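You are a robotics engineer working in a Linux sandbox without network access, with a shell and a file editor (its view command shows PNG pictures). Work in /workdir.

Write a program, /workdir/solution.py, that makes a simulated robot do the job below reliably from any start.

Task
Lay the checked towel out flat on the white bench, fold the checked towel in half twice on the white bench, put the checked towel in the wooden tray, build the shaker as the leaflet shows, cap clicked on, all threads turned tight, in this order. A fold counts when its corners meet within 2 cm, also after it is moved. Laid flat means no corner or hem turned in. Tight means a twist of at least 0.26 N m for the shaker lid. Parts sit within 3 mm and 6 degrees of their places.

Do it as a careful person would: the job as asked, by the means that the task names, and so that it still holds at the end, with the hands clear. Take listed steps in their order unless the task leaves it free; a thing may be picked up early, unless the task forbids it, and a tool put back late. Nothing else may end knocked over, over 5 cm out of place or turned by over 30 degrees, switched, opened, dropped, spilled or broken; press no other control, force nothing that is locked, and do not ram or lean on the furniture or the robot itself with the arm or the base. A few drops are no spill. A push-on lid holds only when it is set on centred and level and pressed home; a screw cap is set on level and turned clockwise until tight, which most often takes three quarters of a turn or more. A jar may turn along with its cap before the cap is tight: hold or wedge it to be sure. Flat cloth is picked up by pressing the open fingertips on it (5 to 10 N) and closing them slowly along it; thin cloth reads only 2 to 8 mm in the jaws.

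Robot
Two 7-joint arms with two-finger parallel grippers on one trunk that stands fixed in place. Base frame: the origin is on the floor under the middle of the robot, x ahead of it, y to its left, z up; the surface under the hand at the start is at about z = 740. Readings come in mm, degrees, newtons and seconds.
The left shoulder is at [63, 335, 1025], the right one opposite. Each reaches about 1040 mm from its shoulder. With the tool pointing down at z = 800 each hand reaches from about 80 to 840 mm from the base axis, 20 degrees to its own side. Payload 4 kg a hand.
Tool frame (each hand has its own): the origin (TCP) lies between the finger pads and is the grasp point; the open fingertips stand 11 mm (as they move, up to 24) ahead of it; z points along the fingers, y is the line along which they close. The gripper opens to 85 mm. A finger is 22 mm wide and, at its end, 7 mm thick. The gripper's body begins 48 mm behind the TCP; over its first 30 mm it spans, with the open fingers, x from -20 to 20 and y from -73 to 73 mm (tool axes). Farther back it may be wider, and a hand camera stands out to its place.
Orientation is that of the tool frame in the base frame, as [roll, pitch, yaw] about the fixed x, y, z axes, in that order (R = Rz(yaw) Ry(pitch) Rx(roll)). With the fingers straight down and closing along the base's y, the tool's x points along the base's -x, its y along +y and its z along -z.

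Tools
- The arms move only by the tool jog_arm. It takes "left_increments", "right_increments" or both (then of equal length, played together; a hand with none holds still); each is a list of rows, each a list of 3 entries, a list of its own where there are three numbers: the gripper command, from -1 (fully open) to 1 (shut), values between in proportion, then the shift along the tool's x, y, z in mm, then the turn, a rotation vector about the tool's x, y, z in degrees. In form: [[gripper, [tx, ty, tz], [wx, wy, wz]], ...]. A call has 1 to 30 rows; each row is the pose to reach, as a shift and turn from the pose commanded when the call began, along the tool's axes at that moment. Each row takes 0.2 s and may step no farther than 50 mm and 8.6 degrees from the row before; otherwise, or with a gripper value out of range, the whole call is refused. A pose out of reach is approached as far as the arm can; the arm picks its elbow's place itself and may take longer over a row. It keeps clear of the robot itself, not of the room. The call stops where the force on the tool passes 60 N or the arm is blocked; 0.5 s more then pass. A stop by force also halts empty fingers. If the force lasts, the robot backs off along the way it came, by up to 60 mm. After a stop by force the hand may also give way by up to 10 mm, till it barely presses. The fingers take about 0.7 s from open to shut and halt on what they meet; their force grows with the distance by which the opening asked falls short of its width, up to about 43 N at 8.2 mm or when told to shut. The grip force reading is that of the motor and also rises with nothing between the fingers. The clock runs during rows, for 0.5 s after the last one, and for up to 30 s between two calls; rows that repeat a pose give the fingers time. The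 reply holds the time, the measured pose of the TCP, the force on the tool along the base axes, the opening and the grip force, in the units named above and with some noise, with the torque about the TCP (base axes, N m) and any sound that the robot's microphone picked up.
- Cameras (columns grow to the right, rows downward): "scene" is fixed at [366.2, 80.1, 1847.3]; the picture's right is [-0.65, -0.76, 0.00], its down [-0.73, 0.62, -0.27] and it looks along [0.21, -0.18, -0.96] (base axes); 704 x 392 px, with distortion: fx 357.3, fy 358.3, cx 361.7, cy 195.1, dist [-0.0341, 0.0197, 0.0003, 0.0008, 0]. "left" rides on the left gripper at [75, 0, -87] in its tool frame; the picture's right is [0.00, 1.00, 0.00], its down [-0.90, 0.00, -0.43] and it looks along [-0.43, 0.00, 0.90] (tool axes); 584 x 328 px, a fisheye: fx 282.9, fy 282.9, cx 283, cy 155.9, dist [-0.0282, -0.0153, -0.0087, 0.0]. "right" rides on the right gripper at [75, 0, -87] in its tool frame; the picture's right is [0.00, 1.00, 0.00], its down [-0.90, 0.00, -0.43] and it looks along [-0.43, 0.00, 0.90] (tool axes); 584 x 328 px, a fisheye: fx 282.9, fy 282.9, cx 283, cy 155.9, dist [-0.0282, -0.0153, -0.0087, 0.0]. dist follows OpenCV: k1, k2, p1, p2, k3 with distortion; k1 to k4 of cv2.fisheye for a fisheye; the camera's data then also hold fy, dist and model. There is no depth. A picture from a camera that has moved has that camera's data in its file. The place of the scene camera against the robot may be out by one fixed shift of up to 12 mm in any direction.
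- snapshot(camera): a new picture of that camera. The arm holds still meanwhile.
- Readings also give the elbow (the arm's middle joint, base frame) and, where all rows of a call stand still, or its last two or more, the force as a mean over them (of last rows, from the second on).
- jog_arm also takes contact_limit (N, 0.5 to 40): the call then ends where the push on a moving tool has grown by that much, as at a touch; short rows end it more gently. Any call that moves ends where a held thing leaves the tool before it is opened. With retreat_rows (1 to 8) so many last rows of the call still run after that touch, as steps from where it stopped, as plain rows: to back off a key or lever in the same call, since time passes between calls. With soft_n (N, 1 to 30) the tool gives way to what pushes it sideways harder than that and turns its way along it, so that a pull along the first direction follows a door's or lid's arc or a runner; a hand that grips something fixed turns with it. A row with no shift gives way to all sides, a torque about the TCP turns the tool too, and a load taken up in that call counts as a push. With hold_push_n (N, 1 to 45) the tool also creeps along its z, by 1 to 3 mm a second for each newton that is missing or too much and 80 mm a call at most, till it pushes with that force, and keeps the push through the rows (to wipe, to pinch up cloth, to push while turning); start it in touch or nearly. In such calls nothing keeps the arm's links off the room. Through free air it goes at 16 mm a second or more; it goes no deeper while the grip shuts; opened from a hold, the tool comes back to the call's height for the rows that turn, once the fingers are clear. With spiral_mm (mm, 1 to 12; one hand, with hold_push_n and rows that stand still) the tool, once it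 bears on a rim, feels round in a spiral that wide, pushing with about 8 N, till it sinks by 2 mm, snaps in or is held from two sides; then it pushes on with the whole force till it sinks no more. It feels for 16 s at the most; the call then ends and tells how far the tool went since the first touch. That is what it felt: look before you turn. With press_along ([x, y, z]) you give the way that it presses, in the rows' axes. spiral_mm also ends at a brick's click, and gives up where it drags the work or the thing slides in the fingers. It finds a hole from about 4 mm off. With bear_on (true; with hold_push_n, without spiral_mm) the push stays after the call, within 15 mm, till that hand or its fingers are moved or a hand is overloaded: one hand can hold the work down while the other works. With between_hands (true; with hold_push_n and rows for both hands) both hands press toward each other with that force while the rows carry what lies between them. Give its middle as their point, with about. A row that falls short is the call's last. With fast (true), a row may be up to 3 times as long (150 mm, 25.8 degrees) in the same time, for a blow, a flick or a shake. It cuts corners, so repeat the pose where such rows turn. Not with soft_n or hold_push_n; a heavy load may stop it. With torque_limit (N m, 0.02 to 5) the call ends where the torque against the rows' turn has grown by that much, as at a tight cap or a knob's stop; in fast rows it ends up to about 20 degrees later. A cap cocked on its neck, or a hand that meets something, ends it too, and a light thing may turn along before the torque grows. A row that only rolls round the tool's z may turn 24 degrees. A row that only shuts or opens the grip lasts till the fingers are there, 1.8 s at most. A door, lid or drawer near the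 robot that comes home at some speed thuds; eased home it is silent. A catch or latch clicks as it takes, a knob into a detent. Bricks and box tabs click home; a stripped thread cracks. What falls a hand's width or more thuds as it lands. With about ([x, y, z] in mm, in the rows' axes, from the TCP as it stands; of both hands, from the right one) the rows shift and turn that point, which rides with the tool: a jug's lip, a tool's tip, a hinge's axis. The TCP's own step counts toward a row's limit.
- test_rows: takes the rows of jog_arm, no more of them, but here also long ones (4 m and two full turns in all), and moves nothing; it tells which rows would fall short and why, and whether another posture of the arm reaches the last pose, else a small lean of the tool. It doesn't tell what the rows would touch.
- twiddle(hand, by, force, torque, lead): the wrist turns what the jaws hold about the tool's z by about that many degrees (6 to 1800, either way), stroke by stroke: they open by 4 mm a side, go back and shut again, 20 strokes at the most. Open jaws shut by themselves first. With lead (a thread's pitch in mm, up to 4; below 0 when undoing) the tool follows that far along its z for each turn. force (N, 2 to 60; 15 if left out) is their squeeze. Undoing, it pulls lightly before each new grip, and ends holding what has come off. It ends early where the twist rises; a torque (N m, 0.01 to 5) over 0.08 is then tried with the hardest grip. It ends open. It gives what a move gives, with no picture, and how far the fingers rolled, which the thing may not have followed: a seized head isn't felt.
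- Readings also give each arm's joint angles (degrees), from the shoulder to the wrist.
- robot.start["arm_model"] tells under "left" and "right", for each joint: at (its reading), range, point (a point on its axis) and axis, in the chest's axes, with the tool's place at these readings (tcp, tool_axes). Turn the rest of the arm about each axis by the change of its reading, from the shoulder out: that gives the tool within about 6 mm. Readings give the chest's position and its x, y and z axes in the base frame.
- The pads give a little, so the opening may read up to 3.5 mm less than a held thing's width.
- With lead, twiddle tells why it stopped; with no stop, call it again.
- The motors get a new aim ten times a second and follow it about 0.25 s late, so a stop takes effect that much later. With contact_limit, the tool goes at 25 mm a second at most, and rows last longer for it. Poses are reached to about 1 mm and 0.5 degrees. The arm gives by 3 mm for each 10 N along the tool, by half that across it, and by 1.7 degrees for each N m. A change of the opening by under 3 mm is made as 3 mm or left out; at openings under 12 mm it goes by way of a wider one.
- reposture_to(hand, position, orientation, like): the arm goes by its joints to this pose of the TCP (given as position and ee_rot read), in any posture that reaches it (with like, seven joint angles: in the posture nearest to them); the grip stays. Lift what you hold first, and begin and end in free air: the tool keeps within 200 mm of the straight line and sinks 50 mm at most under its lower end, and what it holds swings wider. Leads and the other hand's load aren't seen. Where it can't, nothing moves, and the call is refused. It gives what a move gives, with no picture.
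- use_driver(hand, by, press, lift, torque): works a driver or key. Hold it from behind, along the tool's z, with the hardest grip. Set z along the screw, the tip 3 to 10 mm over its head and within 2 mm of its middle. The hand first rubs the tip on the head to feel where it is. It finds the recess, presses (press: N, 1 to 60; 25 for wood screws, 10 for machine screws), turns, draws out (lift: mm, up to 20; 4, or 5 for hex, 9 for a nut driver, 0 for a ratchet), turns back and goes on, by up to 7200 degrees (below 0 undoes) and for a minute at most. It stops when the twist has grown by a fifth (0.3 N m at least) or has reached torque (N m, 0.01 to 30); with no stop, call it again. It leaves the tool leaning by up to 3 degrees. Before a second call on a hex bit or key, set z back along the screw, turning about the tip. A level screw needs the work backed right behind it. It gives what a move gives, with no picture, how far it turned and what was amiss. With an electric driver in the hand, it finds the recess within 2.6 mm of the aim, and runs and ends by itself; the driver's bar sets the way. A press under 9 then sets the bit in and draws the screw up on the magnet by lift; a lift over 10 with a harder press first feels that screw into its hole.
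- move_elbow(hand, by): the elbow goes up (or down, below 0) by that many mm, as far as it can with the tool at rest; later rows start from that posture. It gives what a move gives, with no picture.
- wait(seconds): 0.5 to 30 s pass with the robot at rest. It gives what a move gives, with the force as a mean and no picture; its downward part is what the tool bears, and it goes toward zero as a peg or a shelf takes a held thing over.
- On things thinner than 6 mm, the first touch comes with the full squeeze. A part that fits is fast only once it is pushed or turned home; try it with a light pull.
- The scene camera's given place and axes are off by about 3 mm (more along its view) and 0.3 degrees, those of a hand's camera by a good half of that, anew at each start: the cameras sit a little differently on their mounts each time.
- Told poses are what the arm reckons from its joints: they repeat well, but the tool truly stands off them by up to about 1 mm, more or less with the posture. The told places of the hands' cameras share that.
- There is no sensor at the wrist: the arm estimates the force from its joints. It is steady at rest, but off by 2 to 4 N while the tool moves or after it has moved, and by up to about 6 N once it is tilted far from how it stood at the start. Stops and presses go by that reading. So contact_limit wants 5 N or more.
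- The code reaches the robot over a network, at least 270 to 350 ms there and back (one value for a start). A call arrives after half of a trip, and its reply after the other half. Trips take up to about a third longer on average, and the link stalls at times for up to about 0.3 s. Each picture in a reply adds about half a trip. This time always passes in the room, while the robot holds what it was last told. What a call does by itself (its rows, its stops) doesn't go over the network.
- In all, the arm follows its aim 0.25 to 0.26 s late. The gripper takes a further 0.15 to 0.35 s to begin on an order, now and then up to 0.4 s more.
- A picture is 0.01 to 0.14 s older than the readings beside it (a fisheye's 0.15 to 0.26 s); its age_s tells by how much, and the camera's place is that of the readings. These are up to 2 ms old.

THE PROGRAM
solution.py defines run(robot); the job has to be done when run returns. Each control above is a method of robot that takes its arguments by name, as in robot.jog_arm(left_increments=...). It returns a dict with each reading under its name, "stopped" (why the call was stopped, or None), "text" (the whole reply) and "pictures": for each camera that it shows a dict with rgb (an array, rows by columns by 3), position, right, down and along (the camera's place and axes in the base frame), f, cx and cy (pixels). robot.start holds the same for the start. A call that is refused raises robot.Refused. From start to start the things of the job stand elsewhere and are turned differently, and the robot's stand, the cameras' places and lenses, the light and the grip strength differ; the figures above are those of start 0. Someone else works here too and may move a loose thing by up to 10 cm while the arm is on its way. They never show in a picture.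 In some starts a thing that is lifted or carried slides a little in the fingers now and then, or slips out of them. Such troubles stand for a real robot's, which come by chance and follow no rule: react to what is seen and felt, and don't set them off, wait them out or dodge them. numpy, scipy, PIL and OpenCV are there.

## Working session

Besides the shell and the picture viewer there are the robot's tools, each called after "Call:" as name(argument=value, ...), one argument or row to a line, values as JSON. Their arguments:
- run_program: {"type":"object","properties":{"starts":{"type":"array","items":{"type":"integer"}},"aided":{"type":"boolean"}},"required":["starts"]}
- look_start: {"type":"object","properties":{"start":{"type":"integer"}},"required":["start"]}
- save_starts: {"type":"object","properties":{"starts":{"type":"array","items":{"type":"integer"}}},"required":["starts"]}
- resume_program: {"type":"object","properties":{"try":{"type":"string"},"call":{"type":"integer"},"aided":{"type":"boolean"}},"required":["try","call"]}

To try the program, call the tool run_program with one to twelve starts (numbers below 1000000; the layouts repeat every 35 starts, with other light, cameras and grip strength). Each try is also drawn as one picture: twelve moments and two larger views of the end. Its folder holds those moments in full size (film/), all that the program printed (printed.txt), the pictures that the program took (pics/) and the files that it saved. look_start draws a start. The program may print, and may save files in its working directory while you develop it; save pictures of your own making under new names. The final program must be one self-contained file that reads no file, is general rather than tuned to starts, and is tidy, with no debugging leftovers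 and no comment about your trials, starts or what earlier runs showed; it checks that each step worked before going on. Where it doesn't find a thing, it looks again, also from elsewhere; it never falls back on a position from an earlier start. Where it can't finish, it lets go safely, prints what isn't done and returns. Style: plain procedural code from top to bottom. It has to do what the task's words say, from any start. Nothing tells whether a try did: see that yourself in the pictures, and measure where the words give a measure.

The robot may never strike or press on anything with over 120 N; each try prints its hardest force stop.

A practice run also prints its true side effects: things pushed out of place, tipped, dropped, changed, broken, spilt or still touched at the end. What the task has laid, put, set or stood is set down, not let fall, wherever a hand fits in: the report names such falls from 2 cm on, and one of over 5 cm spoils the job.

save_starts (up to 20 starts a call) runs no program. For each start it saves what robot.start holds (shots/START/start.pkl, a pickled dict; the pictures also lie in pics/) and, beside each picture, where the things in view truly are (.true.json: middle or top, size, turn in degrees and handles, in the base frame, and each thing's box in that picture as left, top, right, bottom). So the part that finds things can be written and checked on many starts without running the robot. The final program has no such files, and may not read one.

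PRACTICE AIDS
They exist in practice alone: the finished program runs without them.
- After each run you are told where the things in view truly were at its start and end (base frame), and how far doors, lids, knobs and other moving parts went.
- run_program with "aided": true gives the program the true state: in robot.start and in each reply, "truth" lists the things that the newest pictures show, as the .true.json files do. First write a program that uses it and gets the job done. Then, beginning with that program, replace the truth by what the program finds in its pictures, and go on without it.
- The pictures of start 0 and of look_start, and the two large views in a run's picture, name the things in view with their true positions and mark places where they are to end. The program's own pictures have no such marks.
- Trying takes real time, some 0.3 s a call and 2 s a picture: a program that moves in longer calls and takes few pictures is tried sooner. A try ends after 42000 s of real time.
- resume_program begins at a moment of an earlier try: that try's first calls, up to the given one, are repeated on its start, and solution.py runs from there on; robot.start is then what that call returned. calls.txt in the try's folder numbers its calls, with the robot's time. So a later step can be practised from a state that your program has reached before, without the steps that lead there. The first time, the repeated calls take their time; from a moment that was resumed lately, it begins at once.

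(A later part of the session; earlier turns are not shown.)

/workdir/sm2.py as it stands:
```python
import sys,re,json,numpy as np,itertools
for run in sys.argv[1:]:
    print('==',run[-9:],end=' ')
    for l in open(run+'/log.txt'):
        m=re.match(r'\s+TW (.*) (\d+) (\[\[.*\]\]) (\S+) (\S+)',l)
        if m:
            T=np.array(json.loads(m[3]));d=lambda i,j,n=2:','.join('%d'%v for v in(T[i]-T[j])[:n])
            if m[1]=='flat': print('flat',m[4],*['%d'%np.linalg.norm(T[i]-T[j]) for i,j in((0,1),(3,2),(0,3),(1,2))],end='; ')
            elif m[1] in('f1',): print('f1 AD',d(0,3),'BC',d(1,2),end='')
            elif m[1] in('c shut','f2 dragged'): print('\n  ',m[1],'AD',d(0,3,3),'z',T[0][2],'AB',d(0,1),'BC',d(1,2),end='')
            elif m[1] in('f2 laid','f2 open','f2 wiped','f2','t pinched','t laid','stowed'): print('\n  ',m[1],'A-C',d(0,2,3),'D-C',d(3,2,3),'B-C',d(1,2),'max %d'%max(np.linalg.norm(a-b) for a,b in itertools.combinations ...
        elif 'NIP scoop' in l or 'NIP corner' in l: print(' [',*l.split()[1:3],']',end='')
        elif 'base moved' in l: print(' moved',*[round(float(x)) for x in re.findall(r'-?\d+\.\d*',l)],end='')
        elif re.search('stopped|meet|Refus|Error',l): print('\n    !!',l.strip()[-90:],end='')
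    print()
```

```bash
cd /workdir; sed -i "s/elif m\[1\] in('f2 laid','f2 open','f2 wiped','f2','t pinched','t laid','stowed')/elif m[1] in('f2 laid','f2 open','f2 far free','f2 pinned','f2','t pinned','t pinched','t laid','stowed')/; s/elif m\[1\] in('c shut','f2 dragged')/elif m[1] in('c shut',)/" sm2.py; sed -i "s/        elif 'base moved' in l:.*/        elif re.search('>> (base|RL seen|inx|span)',l): print(' ',l.split()[1],*[round(float(x)) for x in re.findall(r'-?\\\\d+\\\\.\\\\d*',l)],end='')/" sm2.py; python sm2.py runs/029_start{0,9,24,1,22,12,27,14,20,11,17,16} | cut -c1-250
```

```text
== 29_start0 flat 1.0 307 315 454 431; f1 AD 3,8 BC -3,8 [ corner 2.7 ]
   c shut AD 6,2,1 z 767 AB -15,287 BC 0,7  inx 21  RL -17 9 [ scoop 2.1 ]  span 184 181 16 -4  base 2 -1 4 0 229 -18
   f2 laid A-C 1,40,32 D-C -5,42,27 B-C 0,7 max 51
   f2 open A-C 6,26,9 D-C -6,25,2 B-C 0,7 max 28
   f2 pinned A-C 6,26,1 D-C -6,25,-1 B-C 0,7 max 26
   f2 far free A-C 6,26,1 D-C -6,25,-1 B-C 0,7 max 26
   f2 A-C 6,27,7 D-C -6,25,1 B-C 0,7 max 28
   t pinned A-C 6,27,7 D-C -6,25,1 B-C 0,6 max 28 [ corner 4.4 ]
   t pinched A-C 6,29,7 D-C -5,26,1 B-C 0,6 max 30
   t laid A-C 0,40,5 D-C -11,31,-1 B-C 0,3 max 40
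   stowed A-C -1,40,6 D-C -11,31,0 B-C 0,3 max 40
== 29_start9 flat 0.98 310 312 429 449; f1 AD -1,6 BC -1,6 [ corner 3.1 ]
   c shut AD 9,-17,-29 z 749 AB -6,265 BC 0,9  inx 17  RL -33 19 [ scoop 0.0 ] [ scoop 0.0 ] [ scoop 0.0 ]  span 199 197 4 30  base 10 64 13 -60
   f2 laid A-C -6,21,110 D-C -15,4,136 B-C 2,8 max 138
   f2 open A-C -31,26,139 D-C -31,8,127 B-C 2,10 max 144
   f2 pinned A-C -3,23,125 D-C -6,14,104 B-C 10,21 max 134
   f2 far free A-C -3,23,125 D-C -6,14,104 B-C 8,21 max 134
   f2 A-C -32,15,132 D-C -29,8,116 B-C 0,11 max 136
   t pinned A-C -29,21,140 D-C -27,9,125 B-C 0,11 max 144 [ corner 2.7 ]
   t pinched A-C -28,11,124 D-C -25,12,115 B-C -1,9 max 127
   t laid A-C 83,126,24 D-C 91,109,34 B-C -5,1 max 154
   stowed A-C 83,126,24 D-C 91,110,34 B-C -5,1 max 154
== 9_start24 flat 1.0 307 315 451 441; f1 AD 6,5 BC -2,7 [ corner 2.8 ]
   c shut AD 7,-12,-26 z 753 AB 3,269 BC 0,7  inx 5  RL -18 13
    !!  10 (right hand): the held thing left the tool; the commanded pose is now the measured one
    !! w 2 (right hand): the held thing left the tool; the commanded pose is now the measured one [ scoop 1.7 ]  span 188 181 26 -4  base -20 12 6 -2 228 -35
   f2 laid A-C 15,42,24 D-C 6,26,45 B-C -1,6 max 52
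   f2 open A-C -1,21,18 D-C -1,7,0 B-C -1,6 max 27
   f2 pinned A-C 2,15,2 D-C 0,7,0 B-C -1,6 max 15
   f2 far free A-C 2,15,2 D-C 0,7,0 B-C -1,6 max 15
   f2 A-C -5,15,9 D-C 0,7,0 B-C -1,6 max 18
   t pinned A-C -7,15,7 D-C -1,7,0 B-C -1,6 max 17 [ corner 14.3 ]
   t pinched A-C -11,18,6 D-C -1,7,0 B-C -1,6 max 21
   t laid A-C -10,22,9 D-C -1,4,1 B-C -5,2 max 25
   stowed A-C -10,21,9 D-C -1,4,1 B-C -5,2 max 24
== 29_start1 flat 0.96 302 315 446 430; f1 AD -1,10 BC -4,9 [ corner 2.8 ]
   c shut AD 10,-14,-26 z 740 AB -26,274 BC 0,6  inx 17  RL -26 16 [ scoop 0.0 ] [ scoop 2.1 ]  span 206 201 13 -5  base 10 -1 2 1 229 -4
   f2 laid A-C -2,55,5 D-C -13,38,27 B-C -2,2 max 55
   f2 open A-C -8,39,18 D-C -16,18,1 B-C -2,2 max 43
   f2 pinned A-C -5,31,17 D-C -14,18,5 B-C -2,2 max 35
   f2 far free A-C -4,31,17 D-C -14,18,5 B-C -2,2 max 35
   f2 A-C -8,35,18 D-C -15,18,0 B-C -1,2 max 40
   t pinned A-C -9,35,18 D-C -16,18,0 B-C -2,2 max 40 [ corner 3.5 ]
   t pinched A-C -11,36,17 D-C -15,19,0 B-C -1,2 max 41
   t laid A-C 2,54,8 D-C -3,40,-7 B-C 1,-2 max 56
   stowed A-C 1,56,11 D-C -3,41,-4 B-C 2,-2 max 59
== 9_start22 flat 0.91 314 315 385 385; f1 AD -28,17 BC -79,15 [ corner 2.4 ]
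   c shut AD -8,14,-47 z 719 AB 8,305 BC -70,8  inx -7  RL -19 12 [ scoop 2.4 ]  span 178 175 19 -7  base 60 -11 -77 20 143 2
   f2 laid A-C -3,39,29 D-C 19,23,30 B-C -86,36 max 108
   f2 open A-C -37,12,3 D-C 27,1,1 B-C -85,34 max 116
   f2 pinned A-C -36,8,3 D-C 26,1,1 B-C -86,34 max 116
   f2 far free A-C -36,8,4 D-C 26,1,2 B-C -86,34 max 116
    !! ): the arm was blocked (hand on the other arm); the commanded pose is now the measured one
    !! e from after the stop) (hand on the other arm); the commanded pose is now the measured one
    !! e from after the stop) (hand on the other arm); the commanded pose is now the measured one
   f2 A-C -39,13,3 D-C 27,1,1 B-C -85,37 max 117
    !!  arm can: row 4 (row 4: the arm would meet the other arm; short by 9.0 mm and 2.0 degrees)
    !! m can: row 1 (row 1: the arm would meet the robot's body; short by 0.0 mm and 0.0 degrees)
   t pinned A-C -39,13,3 D-C 27,1,1 B-C -85,37 max 117
    !! ): the arm was blocked (hand on the other arm); the commanded pose is now the measured one
    !! e from after the stop) (hand on the other arm); the commanded pose is now the measured one
    !! e from after the stop) (hand on the other arm); the commanded pose is now the measured one [ corner 0.0 ]
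   t pinched A-C -39,13,3 D-C 27,1,1 B-C -85,37 max 117
    !! ): the arm was blocked (hand on the other arm); the commanded pose is now the measured one
    !! e from after the stop) (hand on the other arm); the commanded pose is now the measured one
   t laid A-C -39,13,3 D-C 27,1,1 B-C -85,37 max 117
   stowed A-C -39,13,3 D-C 27,1,1 B-C -85,37 max 117
== 9_start12 flat 0.95 298 312 421 409; f1 AD -1,5 BC -1,5 [ corner 2.3 ]
   c shut AD 4,0,-2 z 770 AB -15,289 BC 3,1  inx 15  RL -13 9 [ scoop 0.0 ] [ scoop 7.2 ]  span 189 2 2 -1  base 4 36 -3 -37
   f2 laid A-C 18,28,105 D-C 13,27,103 B-C 8,7 max 110
   f2 far free A-C 22,29,105 D-C 18,28,103 B-C 9,6 max 111
   f2 open A-C -1,22,87 D-C 4,16,83 B-C 1,5 max 89
   f2 A-C -1,22,87 D-C 4,16,83 B-C 1,5 max 89
   t pinned A-C -2,23,86 D-C 4,16,82 B-C 2,5 max 89 [ corner 2.3 ]
   t pinched A-C -14,30,70 D-C -7,22,72 B-C 1,5 max 77
   t laid A-C 41,82,41 D-C 52,74,49 B-C 3,1 max 102
   stowed A-C 41,84,42 D-C 52,75,50 B-C 3,1 max 104
== 9_start27 flat 1.0 298 316 456 447; f1 AD 0,5 BC -2,9 [ corner 12.8 ]
   c shut AD 9,0,-5 z 774 AB -36,285 BC 3,5  inx 8  RL -15 8 [ scoop 2.9 ]  span 188 182 39 -5  base -3 0 2 3 228 -21
   f2 laid A-C 17,16,32 D-C 3,16,31 B-C 4,4 max 39
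   f2 far free A-C 17,16,32 D-C 3,16,31 B-C 4,4 max 39
   f2 open A-C 2,6,5 D-C -2,2,0 B-C 4,4 max 8
   f2 A-C 1,6,2 D-C -2,2,0 B-C 4,4 max 7
   t pinned A-C 1,7,2 D-C -2,2,0 B-C 4,4 max 7 [ corner 3.2 ]
   t pinched A-C -2,15,2 D-C -3,7,1 B-C 4,3 max 15
   t laid A-C -9,32,0 D-C -8,25,-3 B-C 1,-1 max 34
   stowed A-C -9,30,-1 D-C -8,25,-2 B-C 1,0 max 31
== 9_start14 flat 1.0 309 315 453 449; f1 AD 0,9 BC -2,10 [ corner 2.8 ]
   c shut AD 3,2,1 z 768 AB -6,283 BC 0,8  inx 10  RL -13 13 [ scoop 2.4 ]  span 191 185 9 -2  base 21 16 5 -3 228 -26
   f2 laid A-C 0,31,33 D-C -3,33,29 B-C -1,3 max 45
   f2 far free A-C -2,31,32 D-C -4,33,28 B-C -1,3 max 44
   f2 open A-C -9,17,2 D-C -10,20,1 B-C -2,3 max 22
    !!  can: row 2 (row 2: the arm would meet the robot's body; short by 35.0 mm and 0.0 degrees)
   f2 A-C -10,16,2 D-C -10,19,1 B-C -2,3 max 21
   t pinned A-C -12,14,2 D-C -10,19,0 B-C -2,3 max 21 [ corner 4.4 ]
   t pinched A-C -12,18,3 D-C -10,19,1 B-C -1,3 max 21
   t laid A-C -18,35,2 D-C -13,16,2 B-C -3,1 max 39
   stowed A-C -18,34,2 D-C -13,15,2 B-C -3,0 max 38
== 9_start20 flat 0.99 311 314 449 427; f1 AD -1,10 BC -3,8 [ corner 3.2 ]
   c shut AD 3,2,2 z 775 AB -9,291 BC 0,6  inx 7  RL -7 10 [ scoop 2.0 ]  span 195 192 20 -8  base 10 7 2 1 230 -17
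   f2 laid A-C 4,29,30 D-C 4,30,26 B-C 0,5 max 41
   f2 far free A-C 2,29,31 D-C 2,31,26 B-C 0,5 max 42
    !! rm can: row 13 (row 13: the arm would meet the other arm; short by 3.0 mm and 0.0 degrees)
   f2 open A-C 2,9,2 D-C 1,12,2 B-C 0,5 max 12
    !! arm can: row 1 (row 1: the arm would meet the other arm; short by 19.0 mm and 7.0 degrees)
    !! arm can: row 3 (row 3: the arm would meet the other arm; short by 24.0 mm and 0.0 degrees)
   f2 A-C 0,11,1 D-C -1,14,0 B-C 1,6 max 14
   t pinned A-C 0,11,1 D-C -1,14,0 B-C 1,6 max 14 [ corner 12.5 ]
   t pinched A-C -1,12,1 D-C -2,14,0 B-C 0,5 max 14
   t laid A-C -1,15,2 D-C -3,11,0 B-C 1,3 max 15
   stowed A-C -1,16,2 D-C -4,11,0 B-C 1,3 max 16
== 9_start11 flat 1.0 309 314 437 455; f1 AD 0,13 BC -2,10 [ corner 2.5 ]
   c shut AD 4,2,-3 z 726 AB -34,284 BC -2,11  inx 32  RL -41 12 [ scoop 0.0 ] [ scoop 0.0 ] [ scoop 0.0 ]  span 200 198 3 33  base 7 39 9 -60
   f2 laid A-C 5,79,108 D-C -13,68,108 B-C 8,12 max 133
    !! m can: row 14 (row 14: the arm would meet the other arm; short by 14.0 mm and 0.0 degrees)
   f2 open A-C -9,86,105 D-C -19,69,103 B-C 5,13 max 136
    !!  arm can: row 5 (row 5: the arm would meet the other arm; short by 7.0 mm and 4.0 degrees)
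    !! e arm was blocked (upper arm on the other arm); the commanded pose is now the measured one
    !! arm can: row 2 (row 2: the arm would meet the other arm; short by 11.0 mm and 0.0 degrees)
   f2 A-C -13,82,97 D-C -14,74,91 B-C 5,13 max 127
   t pinned A-C -13,82,97 D-C -14,74,91 B-C 5,13 max 127 [ corner 2.0 ]
   t pinched A-C -13,77,97 D-C -14,73,92 B-C 8,13 max 124
   t laid A-C 64,102,23 D-C 54,106,23 B-C -8,7 max 122
   stowed A-C 63,100,23 D-C 54,105,23 B-C -8,7 max 120
== 9_start17 flat 1.0 300 317 452 435; f1 AD 1,9 BC -4,12 [ corner 2.7 ]
   c shut AD 3,2,1 z 774 AB -23,288 BC 0,7  inx 7  RL 4 7 [ scoop 2.1 ]  span 201 198 23 -7  base 1 11 2 -1 230 -25
   f2 laid A-C 5,24,32 D-C 3,26,28 B-C 1,6 max 40
    !! rm can: row 13 (row 13: the arm would meet the other arm; short by 3.0 mm and 0.0 degrees)
   f2 open A-C 10,9,7 D-C 2,7,1 B-C 1,5 max 15
    !! arm can: row 8 (row 8: the arm would meet the other arm; short by 20.0 mm and 0.0 degrees)
    !! m can: row 1 (row 1: the arm would meet the robot's body; short by 0.0 mm and 0.0 degrees)
    !! arm can: row 1 (row 1: the arm would meet the other arm; short by 18.0 mm and 7.0 degrees)
    !! arm can: row 3 (row 3: the arm would meet the other arm; short by 19.0 mm and 0.0 degrees)
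    !! arm can: row 1 (row 1: the arm would meet the other arm; short by 29.0 mm and 0.0 degrees)
    !! arm can: row 1 (row 1: the arm would meet the other arm; short by 32.0 mm and 7.0 degrees)
   f2 A-C 10,9,7 D-C 2,7,1 B-C 1,5 max 15
   t pinned A-C 10,9,8 D-C 2,7,1 B-C 1,5 max 15 [ corner 4.5 ]
   t pinched A-C 7,19,8 D-C 2,11,1 B-C 1,5 max 21
   t laid A-C -7,42,6 D-C -8,33,-1 B-C 0,3 max 43
   stowed A-C -7,41,6 D-C -8,32,-1 B-C 1,2 max 42
== 9_start16 flat 0.99 290 315 452 444; f1 AD 1,6 BC -1,10 [ corner 14.1 ]
   c shut AD 2,3,-22 z 753 AB -12,285 BC -2,10  inx 16  RL -9 12 [ scoop 30.7 ]  span 188 183 15 -2  base 18 109
   f2 laid A-C -13,-123,238 D-C -16,-143,244 B-C 13,2 max 283
   f2 open A-C 33,2,300 D-C 30,-20,304 B-C -4,6 max 306
   f2 A-C -78,158,4 D-C -47,161,0 B-C 91,46 max 202
   t pinned A-C -78,158,4 D-C -47,161,0 B-C 91,46 max 202 [ corner 0.0 ]
   t pinched A-C -78,158,4 D-C -47,161,0 B-C 91,46 max 202
    !! raise RuntimeError("lost")
    !! RuntimeError: lost
```

```bash
cd /workdir && ls && wc -l base.py see.py c4.py t21.py sh.py which.py && cat base.py see.py
```

```text
base.py
c2.py
c3.py
c4.py
cloth.py
lg.sh
lib0.py
mkwhich.py
mock.py
mont.py
ov.py
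pics
pv.py
runs
see.py
sh.py
shots
sm.py
sm2.py
solution.py
start0
t1.py
t10.py
t11.py
t12.py
t13.py
t14.py
t15.py
t16.py
t17.py
t18.py
t19.py
t2.py
t20.py
t21.py
t3.py
t4.py
t5.py
t6.py
t7.py
t8.py
t9.py
tc.py
vt.py
which.py
  174 base.py
  125 see.py
  193 c4.py
  225 t21.py
  165 sh.py
   22 which.py
  904 total
import math
import time
import numpy as np
import cv2
from scipy.spatial.transform import Rotation as Rot
from scipy.optimize import least_squares

S = {}
LOG = open("log.txt", "w")
T0 = time.time()


def log(*a):
    print(*a, file=LOG, flush=True)


def rotz(deg):
    return Rot.from_euler("z", deg, degrees=True).as_matrix()


def rotv(v):
    return Rot.from_rotvec(np.asarray(v, float), degrees=True).as_matrix()


def down(yaw):
    return rotz(yaw) @ np.diag([1.0, -1.0, -1.0])


def note(reply, hands=("left", "right")):
    S["last"] = reply
    S["n"] = S.get("n", 0) + 1
    for h in hands:
        log(S["n"], "t", reply["t"], "w%.0f" % (time.time() - T0), h[0], reply[h + "_position"], reply[h + "_ee_rot"], "F", reply[h + "_force"], "M", reply[h + "_moment"], "gap", reply[h + "_finger_gap"], reply[h + "_finger_force"], "q", [round(v) for v in reply[h + "_joint angles"]], "el", [round(v) for v in reply[h + "_elbow"]], reply["stopped"] or "")
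    for line in reply["text"].split("\n"):
        if not line.startswith(("t:", "left_", "right_", "chest", "left joints allow", "right joints allow", "hardest", "stops so far", "stopped")):
            log("    >>", line)
    return reply


def pos(hand):
    return np.array(S["last"][hand + "_position"], float)


def rot(hand):
    return Rot.from_euler("xyz", S["last"][hand + "_ee_rot"], degrees=True).as_matrix()


def gap(hand):
    return S["last"][hand + "_finger_gap"]


def force(hand):
    return np.array(S["last"][hand + "_force"], float)


def joints(hand):
    return np.array(S["last"][hand + "_joint angles"], float)


def grip_for(mm):
    return float(np.clip(1 - 2 * mm / 85.0, -1, 1))


def forward(hand, q):
    m = S["model"][hand]
    r, t = np.eye(3), np.array(S["chest"], float)
    points = []
    for a, p, at, qi in zip(m["axis"], m["point"], m["at"], q):
        p = np.array(p)
        points.append(r @ p + t)
        ri = rotv(np.array(a) / np.linalg.norm(a) * (qi - at))
        t = t + r @ (p - ri @ p)
        r = r @ ri
    return r @ np.array(m["tcp"]) + t, r @ np.array(m["tool_axes"]).T, points


def posture(hand, p, r, q0=None):
    lim = np.array(S["model"][hand]["range"])
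    best = None
    sh = np.array(S["model"][hand]["point"][1])
    az = math.degrees(math.atan2(p[1] - sh[1], p[0] - sh[0]))
    sign = S["model"][hand]["axis"][0][2]
    for q7 in ((0, 110, -110) if q0 is None else (None,)):
        start = np.array([az * sign, 25, 0, 85, 0, 70, q7], float) if q0 is None else np.clip(q0, lim[:, 0] + 4, lim[:, 1] - 4)

        def res(q):
            pp, rr, _ = forward(hand, q)
            return np.r_[pp - p, 5 * Rot.from_matrix(rr @ r.T).as_rotvec(degrees=True), 0.05 * q[2]]
        f = least_squares(res, start, bounds=(lim[:, 0] + 3, lim[:, 1] - 3), max_nfev=40)
        if best is None or f.cost < best.cost - 0.1:
            best = f
        if best.cost < 0.05:
            break
    return best.x, best.cost


def by_joints(hand, q, p=None, r=None):
    if p is None:
        p, r, _ = forward(hand, q)
    return note(S["robot"].reposture_to(hand=hand, position=[float(v) for v in p], orientation=[float(v) for v in Rot.from_matrix(r).as_euler("xyz", degrees=True)], like=[float(v) for v in q]), [hand])


def repose(hand, p, r):
    p = np.array(p, float)
    q, cost = posture(hand, p, r)
    q0 = joints(hand)
    log("repose", hand, np.round(q), round(cost, 2))
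    try:
        return by_joints(hand, q, p, r)
    except S["robot"].Refused:
        log("   >> REFUSED repose")
        return move(hand, p, r)


def tip_reach(g):
    return math.sqrt(57 ** 2 - (g / 2 - 5.5) ** 2) - 33


def rows_for(hand, path):
    p0, r0 = pos(hand), rot(hand)
    return [[grip_for(g), [float(v) for v in r0.T @ (p - p0)], [float(v) for v in Rot.from_matrix(r0.T @ r).as_rotvec(degrees=True)]] for p, r, g in path]


def play(paths, **kw):
    fine = {h: [(pos(h), rot(h), 0)] for h in paths}
    for row in zip(*paths.values()):
        n = max(len(line(*fine[h][-1][:2], *to, step=48)) for h, to in zip(paths, row))
        for h, to in zip(paths, row):
            fine[h] += line(*fine[h][-1][:2], *to, step=48, n=n)
    paths = {h: path[1:] for h, path in fine.items()}
    n = len(next(iter(paths.values())))
    for i in range(0, n, 30):
        note(S["robot"].jog_arm(**{h + "_increments": rows_for(h, pa[i:i + 30]) for h, pa in paths.items()}, **kw), list(paths))
        for h, pa in paths.items():
            S[h] = pa[i:i + 30][-1][2]
        if S["last"]["stopped"]:
            break
    return S["last"]


def line(p0, r0, p, r, g, step=45, n=None):
    w = Rot.from_matrix(r @ r0.T).as_rotvec(degrees=True)
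    n = max(n or 1, math.ceil(np.linalg.norm(p - p0) / step), math.ceil(np.linalg.norm(w) / 7.5))
    return [(p0 + (p - p0) * k / n, rotv(w * k / n) @ r0, g) for k in range(1, n + 1)]


def move(hand, p=None, r=None, g=None, step=45, **kw):
    p0, r0 = pos(hand), rot(hand)
    return play({hand: line(p0, r0, p0 if p is None else np.array(p, float), r0 if r is None else r, S[hand] if g is None else g, step)}, **kw)


def snap(cam):
    S["n"] = S.get("n", 0) + 1
    log(S["n"], "snap", cam)
    return S["robot"].snapshot(camera=cam)["pictures"][cam]


def init(robot):
    S.update(n=0, robot=robot, last=robot.start, model=MODEL0 if "arm_model" not in robot.start else robot.start["arm_model"], chest=robot.start["chest position"])
    for h in ("left", "right"):
        S[h] = gap(h) if gap(h) > 8 else 0


MODEL0 = {'left': {'at': [29.48, 23.98, -8.57, 58.93, 3.53, 97.29, 143.11], 'range': [[-175.0, 175.0], [-126.0, 126.0], [-175.0, 175.0], [2.0, 145.0], [-175.0, 175.0], [-117.0, 117.0], [-175.0, 175.0]], 'point': [[60.0, 330.0, -128.4], [62.6, 334.7, 0.0], [140.2, 298.1, 192.2], [210.8, 251.0, 384.8], [372.3, 121.9, 411.7], [456.3, 58.7, 425.2], [456.3, 58.6, 257.8]], 'axis': [[0.0, 0.0, -1.0], [0.4922, 0.8705, 0.0], [0.3538, -0.2, 0.9137], [0.6052, 0.7938, -0.0605], [0.7934, -0.5952, 0.1273], [0.6, 0.8, 0.0005], [0.0006, 0.0002, -1.0]], 'slides': [False, False, False, False, False, False, False], 'tcp': [456.3, 58.6, 115.7], 'tool_axes': [[-1.0, -0.0004, -0.0006], [-0.0004, 1.0, 0.0002], [0.0006, 0.0002, -1.0]]}, 'right': {'at': [-30.87, 19.78, -52.69, 83.7, 15.72, 84.19, 158.25], 'range': [[-175.0, 175.0], [-126.0, 126.0], [-175.0, 175.0], [2.0, 145.0], [-175.0, 175.0], [-117.0, 117.0], [-175.0, 175.0]], 'point': [[60.0, -330.0, -128.4], [57.2, -334.6, 0.0], [115.1, -376.6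, 198.0], [174.1, -407.4, 397.6], [364.6, -324.8, 378.4], [462.4, -285.5, 367.7], [462.5, -285.4, 200.3]], 'axis': [[0.0, 0.0, 1.0], [0.513, 0.8584, 0.0], [-0.2905, 0.1736, -0.941], [-0.3315, 0.9043, 0.2692], [-0.9241, -0.3687, 0.1007], [-0.3706, 0.9288, -0.0003], [-0.0007, 0.0001, 1.0]], 'slides': [False, False, False, False, False, False, False], 'tcp': [462.6, -285.4, 58.2], 'tool_axes': [[-1.0, -0.0001, -0.0007], [-0.0001, 1.0, -0.0001], [0.0007, -0.0001, -1.0]]}}


def run(robot):
    init(robot)
    try:
        main(robot)
    except Exception:
        import traceback
        log(traceback.format_exc())
        print("EXC", traceback.format_exc().split("\n")[-2][:80])
PITCH = 39.0


def project(pic, points):
    d = np.asarray(points, float) - pic["position"]
    x, y, z = d @ np.array(pic["right"]), d @ np.array(pic["down"]), d @ np.array(pic["along"])
    r = np.hypot(x, y) + 1e-9
    t = np.arctan2(r, z)
    k = pic["dist"]
    if pic["model"] == "fisheye":
        bent = t * (1 + k[0] * t ** 2 + k[1] * t ** 4 + k[2] * t ** 6 + k[3] * t ** 8)
    else:
        a = np.tan(np.minimum(t, 1.2))
        bent = a * (1 + k[0] * a ** 2 + k[1] * a ** 4 + k[4] * a ** 6)
    bent = np.where(t > 1.05, 99, bent)
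    return np.stack([pic["cx"] + pic["f"] * bent * x / r, pic["cy"] + pic["fy"] * bent * y / r], -1)


def sample(pic, points, image=None):
    uv = project(pic, points).astype(np.float32)
    image = pic["rgb"] if image is None else image
    flat = uv.reshape(-1, uv.shape[-2] if uv.ndim > 1 else 1, 2)
    out = cv2.remap(image.astype(np.float32), flat[..., 0], flat[..., 1], cv2.INTER_LINEAR, borderValue=(math.nan,) * 3)
    return out.reshape(uv.shape[:-1] + image.shape[2:])


def grid(centre, half, z, step):
    a = np.arange(-half, half + step / 2, step)
    x, y = np.meshgrid(centre[0] + a, centre[1] + a, indexing="ij")
    return np.stack([x, y, np.full_like(x, z)], -1)


def dark_checks(pic, z):
    points = grid(np.array(pic["position"]) + 60 * np.array(pic["along"]), 330, z, 2.0)
    grey = sample(pic, points).mean(-1)
    seen = np.isfinite(grey)
    grey = cv2.GaussianBlur(np.where(seen, grey, 0), (0, 0), 1.3)
    lows = (grey <= cv2.erode(grey, np.ones((9, 9)))) & (cv2.erode(seen.astype(np.uint8), np.ones((11, 11))) > 0)
    lows[:12] = lows[-12:] = lows[:, :12] = lows[:, -12:] = False
    turn = np.arange(24) * math.pi / 12
    found = []
    for i, j in np.argwhere(lows):
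        ring = grey[np.round(i + 8 * np.cos(turn)).astype(int), np.round(j + 8 * np.sin(turn)).astype(int)]
        if grey[i, j] < 0.62 * np.median(ring) and np.percentile(ring, 20) > 1.35 * grey[i, j]:
            weight = np.maximum(0.6 * grey[i, j] + 0.4 * np.percentile(ring, 20) - grey[i - 4:i + 5, j - 4:j + 5], 0)
            found.append(np.tensordot(weight, points[i - 4:i + 5, j - 4:j + 5, :2]) / weight.sum())
    return found


def lattice(pics, z):
    dots = []
    for pic in pics:
        for p in dark_checks(pic, z):
            twin = [k for k, q in enumerate(dots) if np.linalg.norm(p - q) < 12]
            if twin:
                dots[twin[0]] = (dots[twin[0]] + p) / 2
            else:
                dots.append(p)
    dots = np.array(dots).reshape(-1, 2)
    best, tried = {}, set()
    for seed in range(len(dots)):
        d = dots - dots[seed]
        d = d[abs(np.linalg.norm(d, axis=1) - PITCH) < 5]
        if seed in tried or len(d) != 4:
            continue
        axes = np.array([d[d[:, 0].argmax()], d[d[:, 1].argmax()]])
        if abs(np.linalg.det(axes)) < 0.85 * PITCH ** 2:
            continue
        cells, used, todo = {(0, 0): dots[seed]}, {seed}, [(0, 0)]
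        for i, j in todo:
            for step in ((1, 0), (-1, 0), (0, 1), (0, -1)):
                cell = (i + step[0], j + step[1])
                miss = np.linalg.norm(dots - cells[i, j] - step @ axes, axis=1)
                k = miss.argmin()
                if cell not in cells and k not in used and miss[k] < 11:
                    cells[cell] = dots[k]
                    used.add(k)
                    todo.append(cell)
        tried |= used
        best = max(best, cells, key=len)
    return best


def disc(mm, step=2.0):
    n = int(mm / step) | 1
    return cv2.getStructuringElement(cv2.MORPH_ELLIPSE, (n, n))


def towel_mask(pics, centre, z, half=300):
    points = grid(centre, half, z, 2.0)
    stripes = np.zeros(points.shape[:2], np.uint8)
    nearest = np.full(points.shape[:2], 1e9)
    for pic in pics:
        rgb = sample(pic, points)
        seen = np.isfinite(rgb[..., 0])
        rgb = cv2.GaussianBlur(np.nan_to_num(rgb), (0, 0), 0.8)
        grey = rgb.mean(-1)
        white = np.median(rgb[seen & (grey > np.percentile(grey[seen], 60))], 0)
        tint = np.ptp(rgb / white, axis=-1)
        paper = cv2.morphologyEx(grey, cv2.MORPH_CLOSE, disc(26))
        away = np.where(cv2.erode(seen.astype(np.uint8), disc(10)) > 0, np.linalg.norm(points - pic["position"], axis=-1), 1e9)
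        stripes[away < nearest] = ((grey < 0.82 * paper) & (paper > 0.6 * white.mean()) & (tint < 0.12))[away < nearest]
        nearest = np.minimum(nearest, away)
    stripes = cv2.morphologyEx(stripes, cv2.MORPH_OPEN, disc(6))
    mask = cv2.morphologyEx(cv2.morphologyEx(stripes, cv2.MORPH_CLOSE, disc(44)), cv2.MORPH_OPEN, disc(30))
    count, labels = cv2.connectedComponents(mask)
    near = np.linalg.norm(points[..., :2] - centre[:2], axis=-1) < 150
    best = max(range(1, count), key=lambda k: (near & (labels == k)).sum(), default=-1)
    mask = (cv2.dilate((labels == best).astype(np.uint8), disc(26)) & cv2.morphologyEx(stripes, cv2.MORPH_CLOSE, disc(44))) > 0
    return mask, points


def far_edge(mask, points):
    rim = np.array([points[np.flatnonzero(mask[:, j])[-1], j, :2] for j in range(mask.shape[1]) if mask[:, j].any()])
    best = None
    for a in np.radians(np.arange(-40, 41, 2)):
        u, w = np.array([math.cos(a), math.sin(a)]), np.array([-math.sin(a), math.cos(a)])
        for c in np.arange((rim @ u).max() - 40, (rim @ u).max(), 2):
            on = abs(rim @ u - c) < 5
            score = np.sum(np.maximum(0, 1 - (rim @ u - c) ** 2 / 36))
            if on.any() and (best is None or score > best[0]):
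                best = score, u, w, c
    _, u, w, c = best
    band = points[mask & (abs(points[..., :2] @ u - c + 35) < 30)][:, :2] @ w
    return u * c + w * (band.max() + band.min()) / 2, u, np.ptp(band)
```

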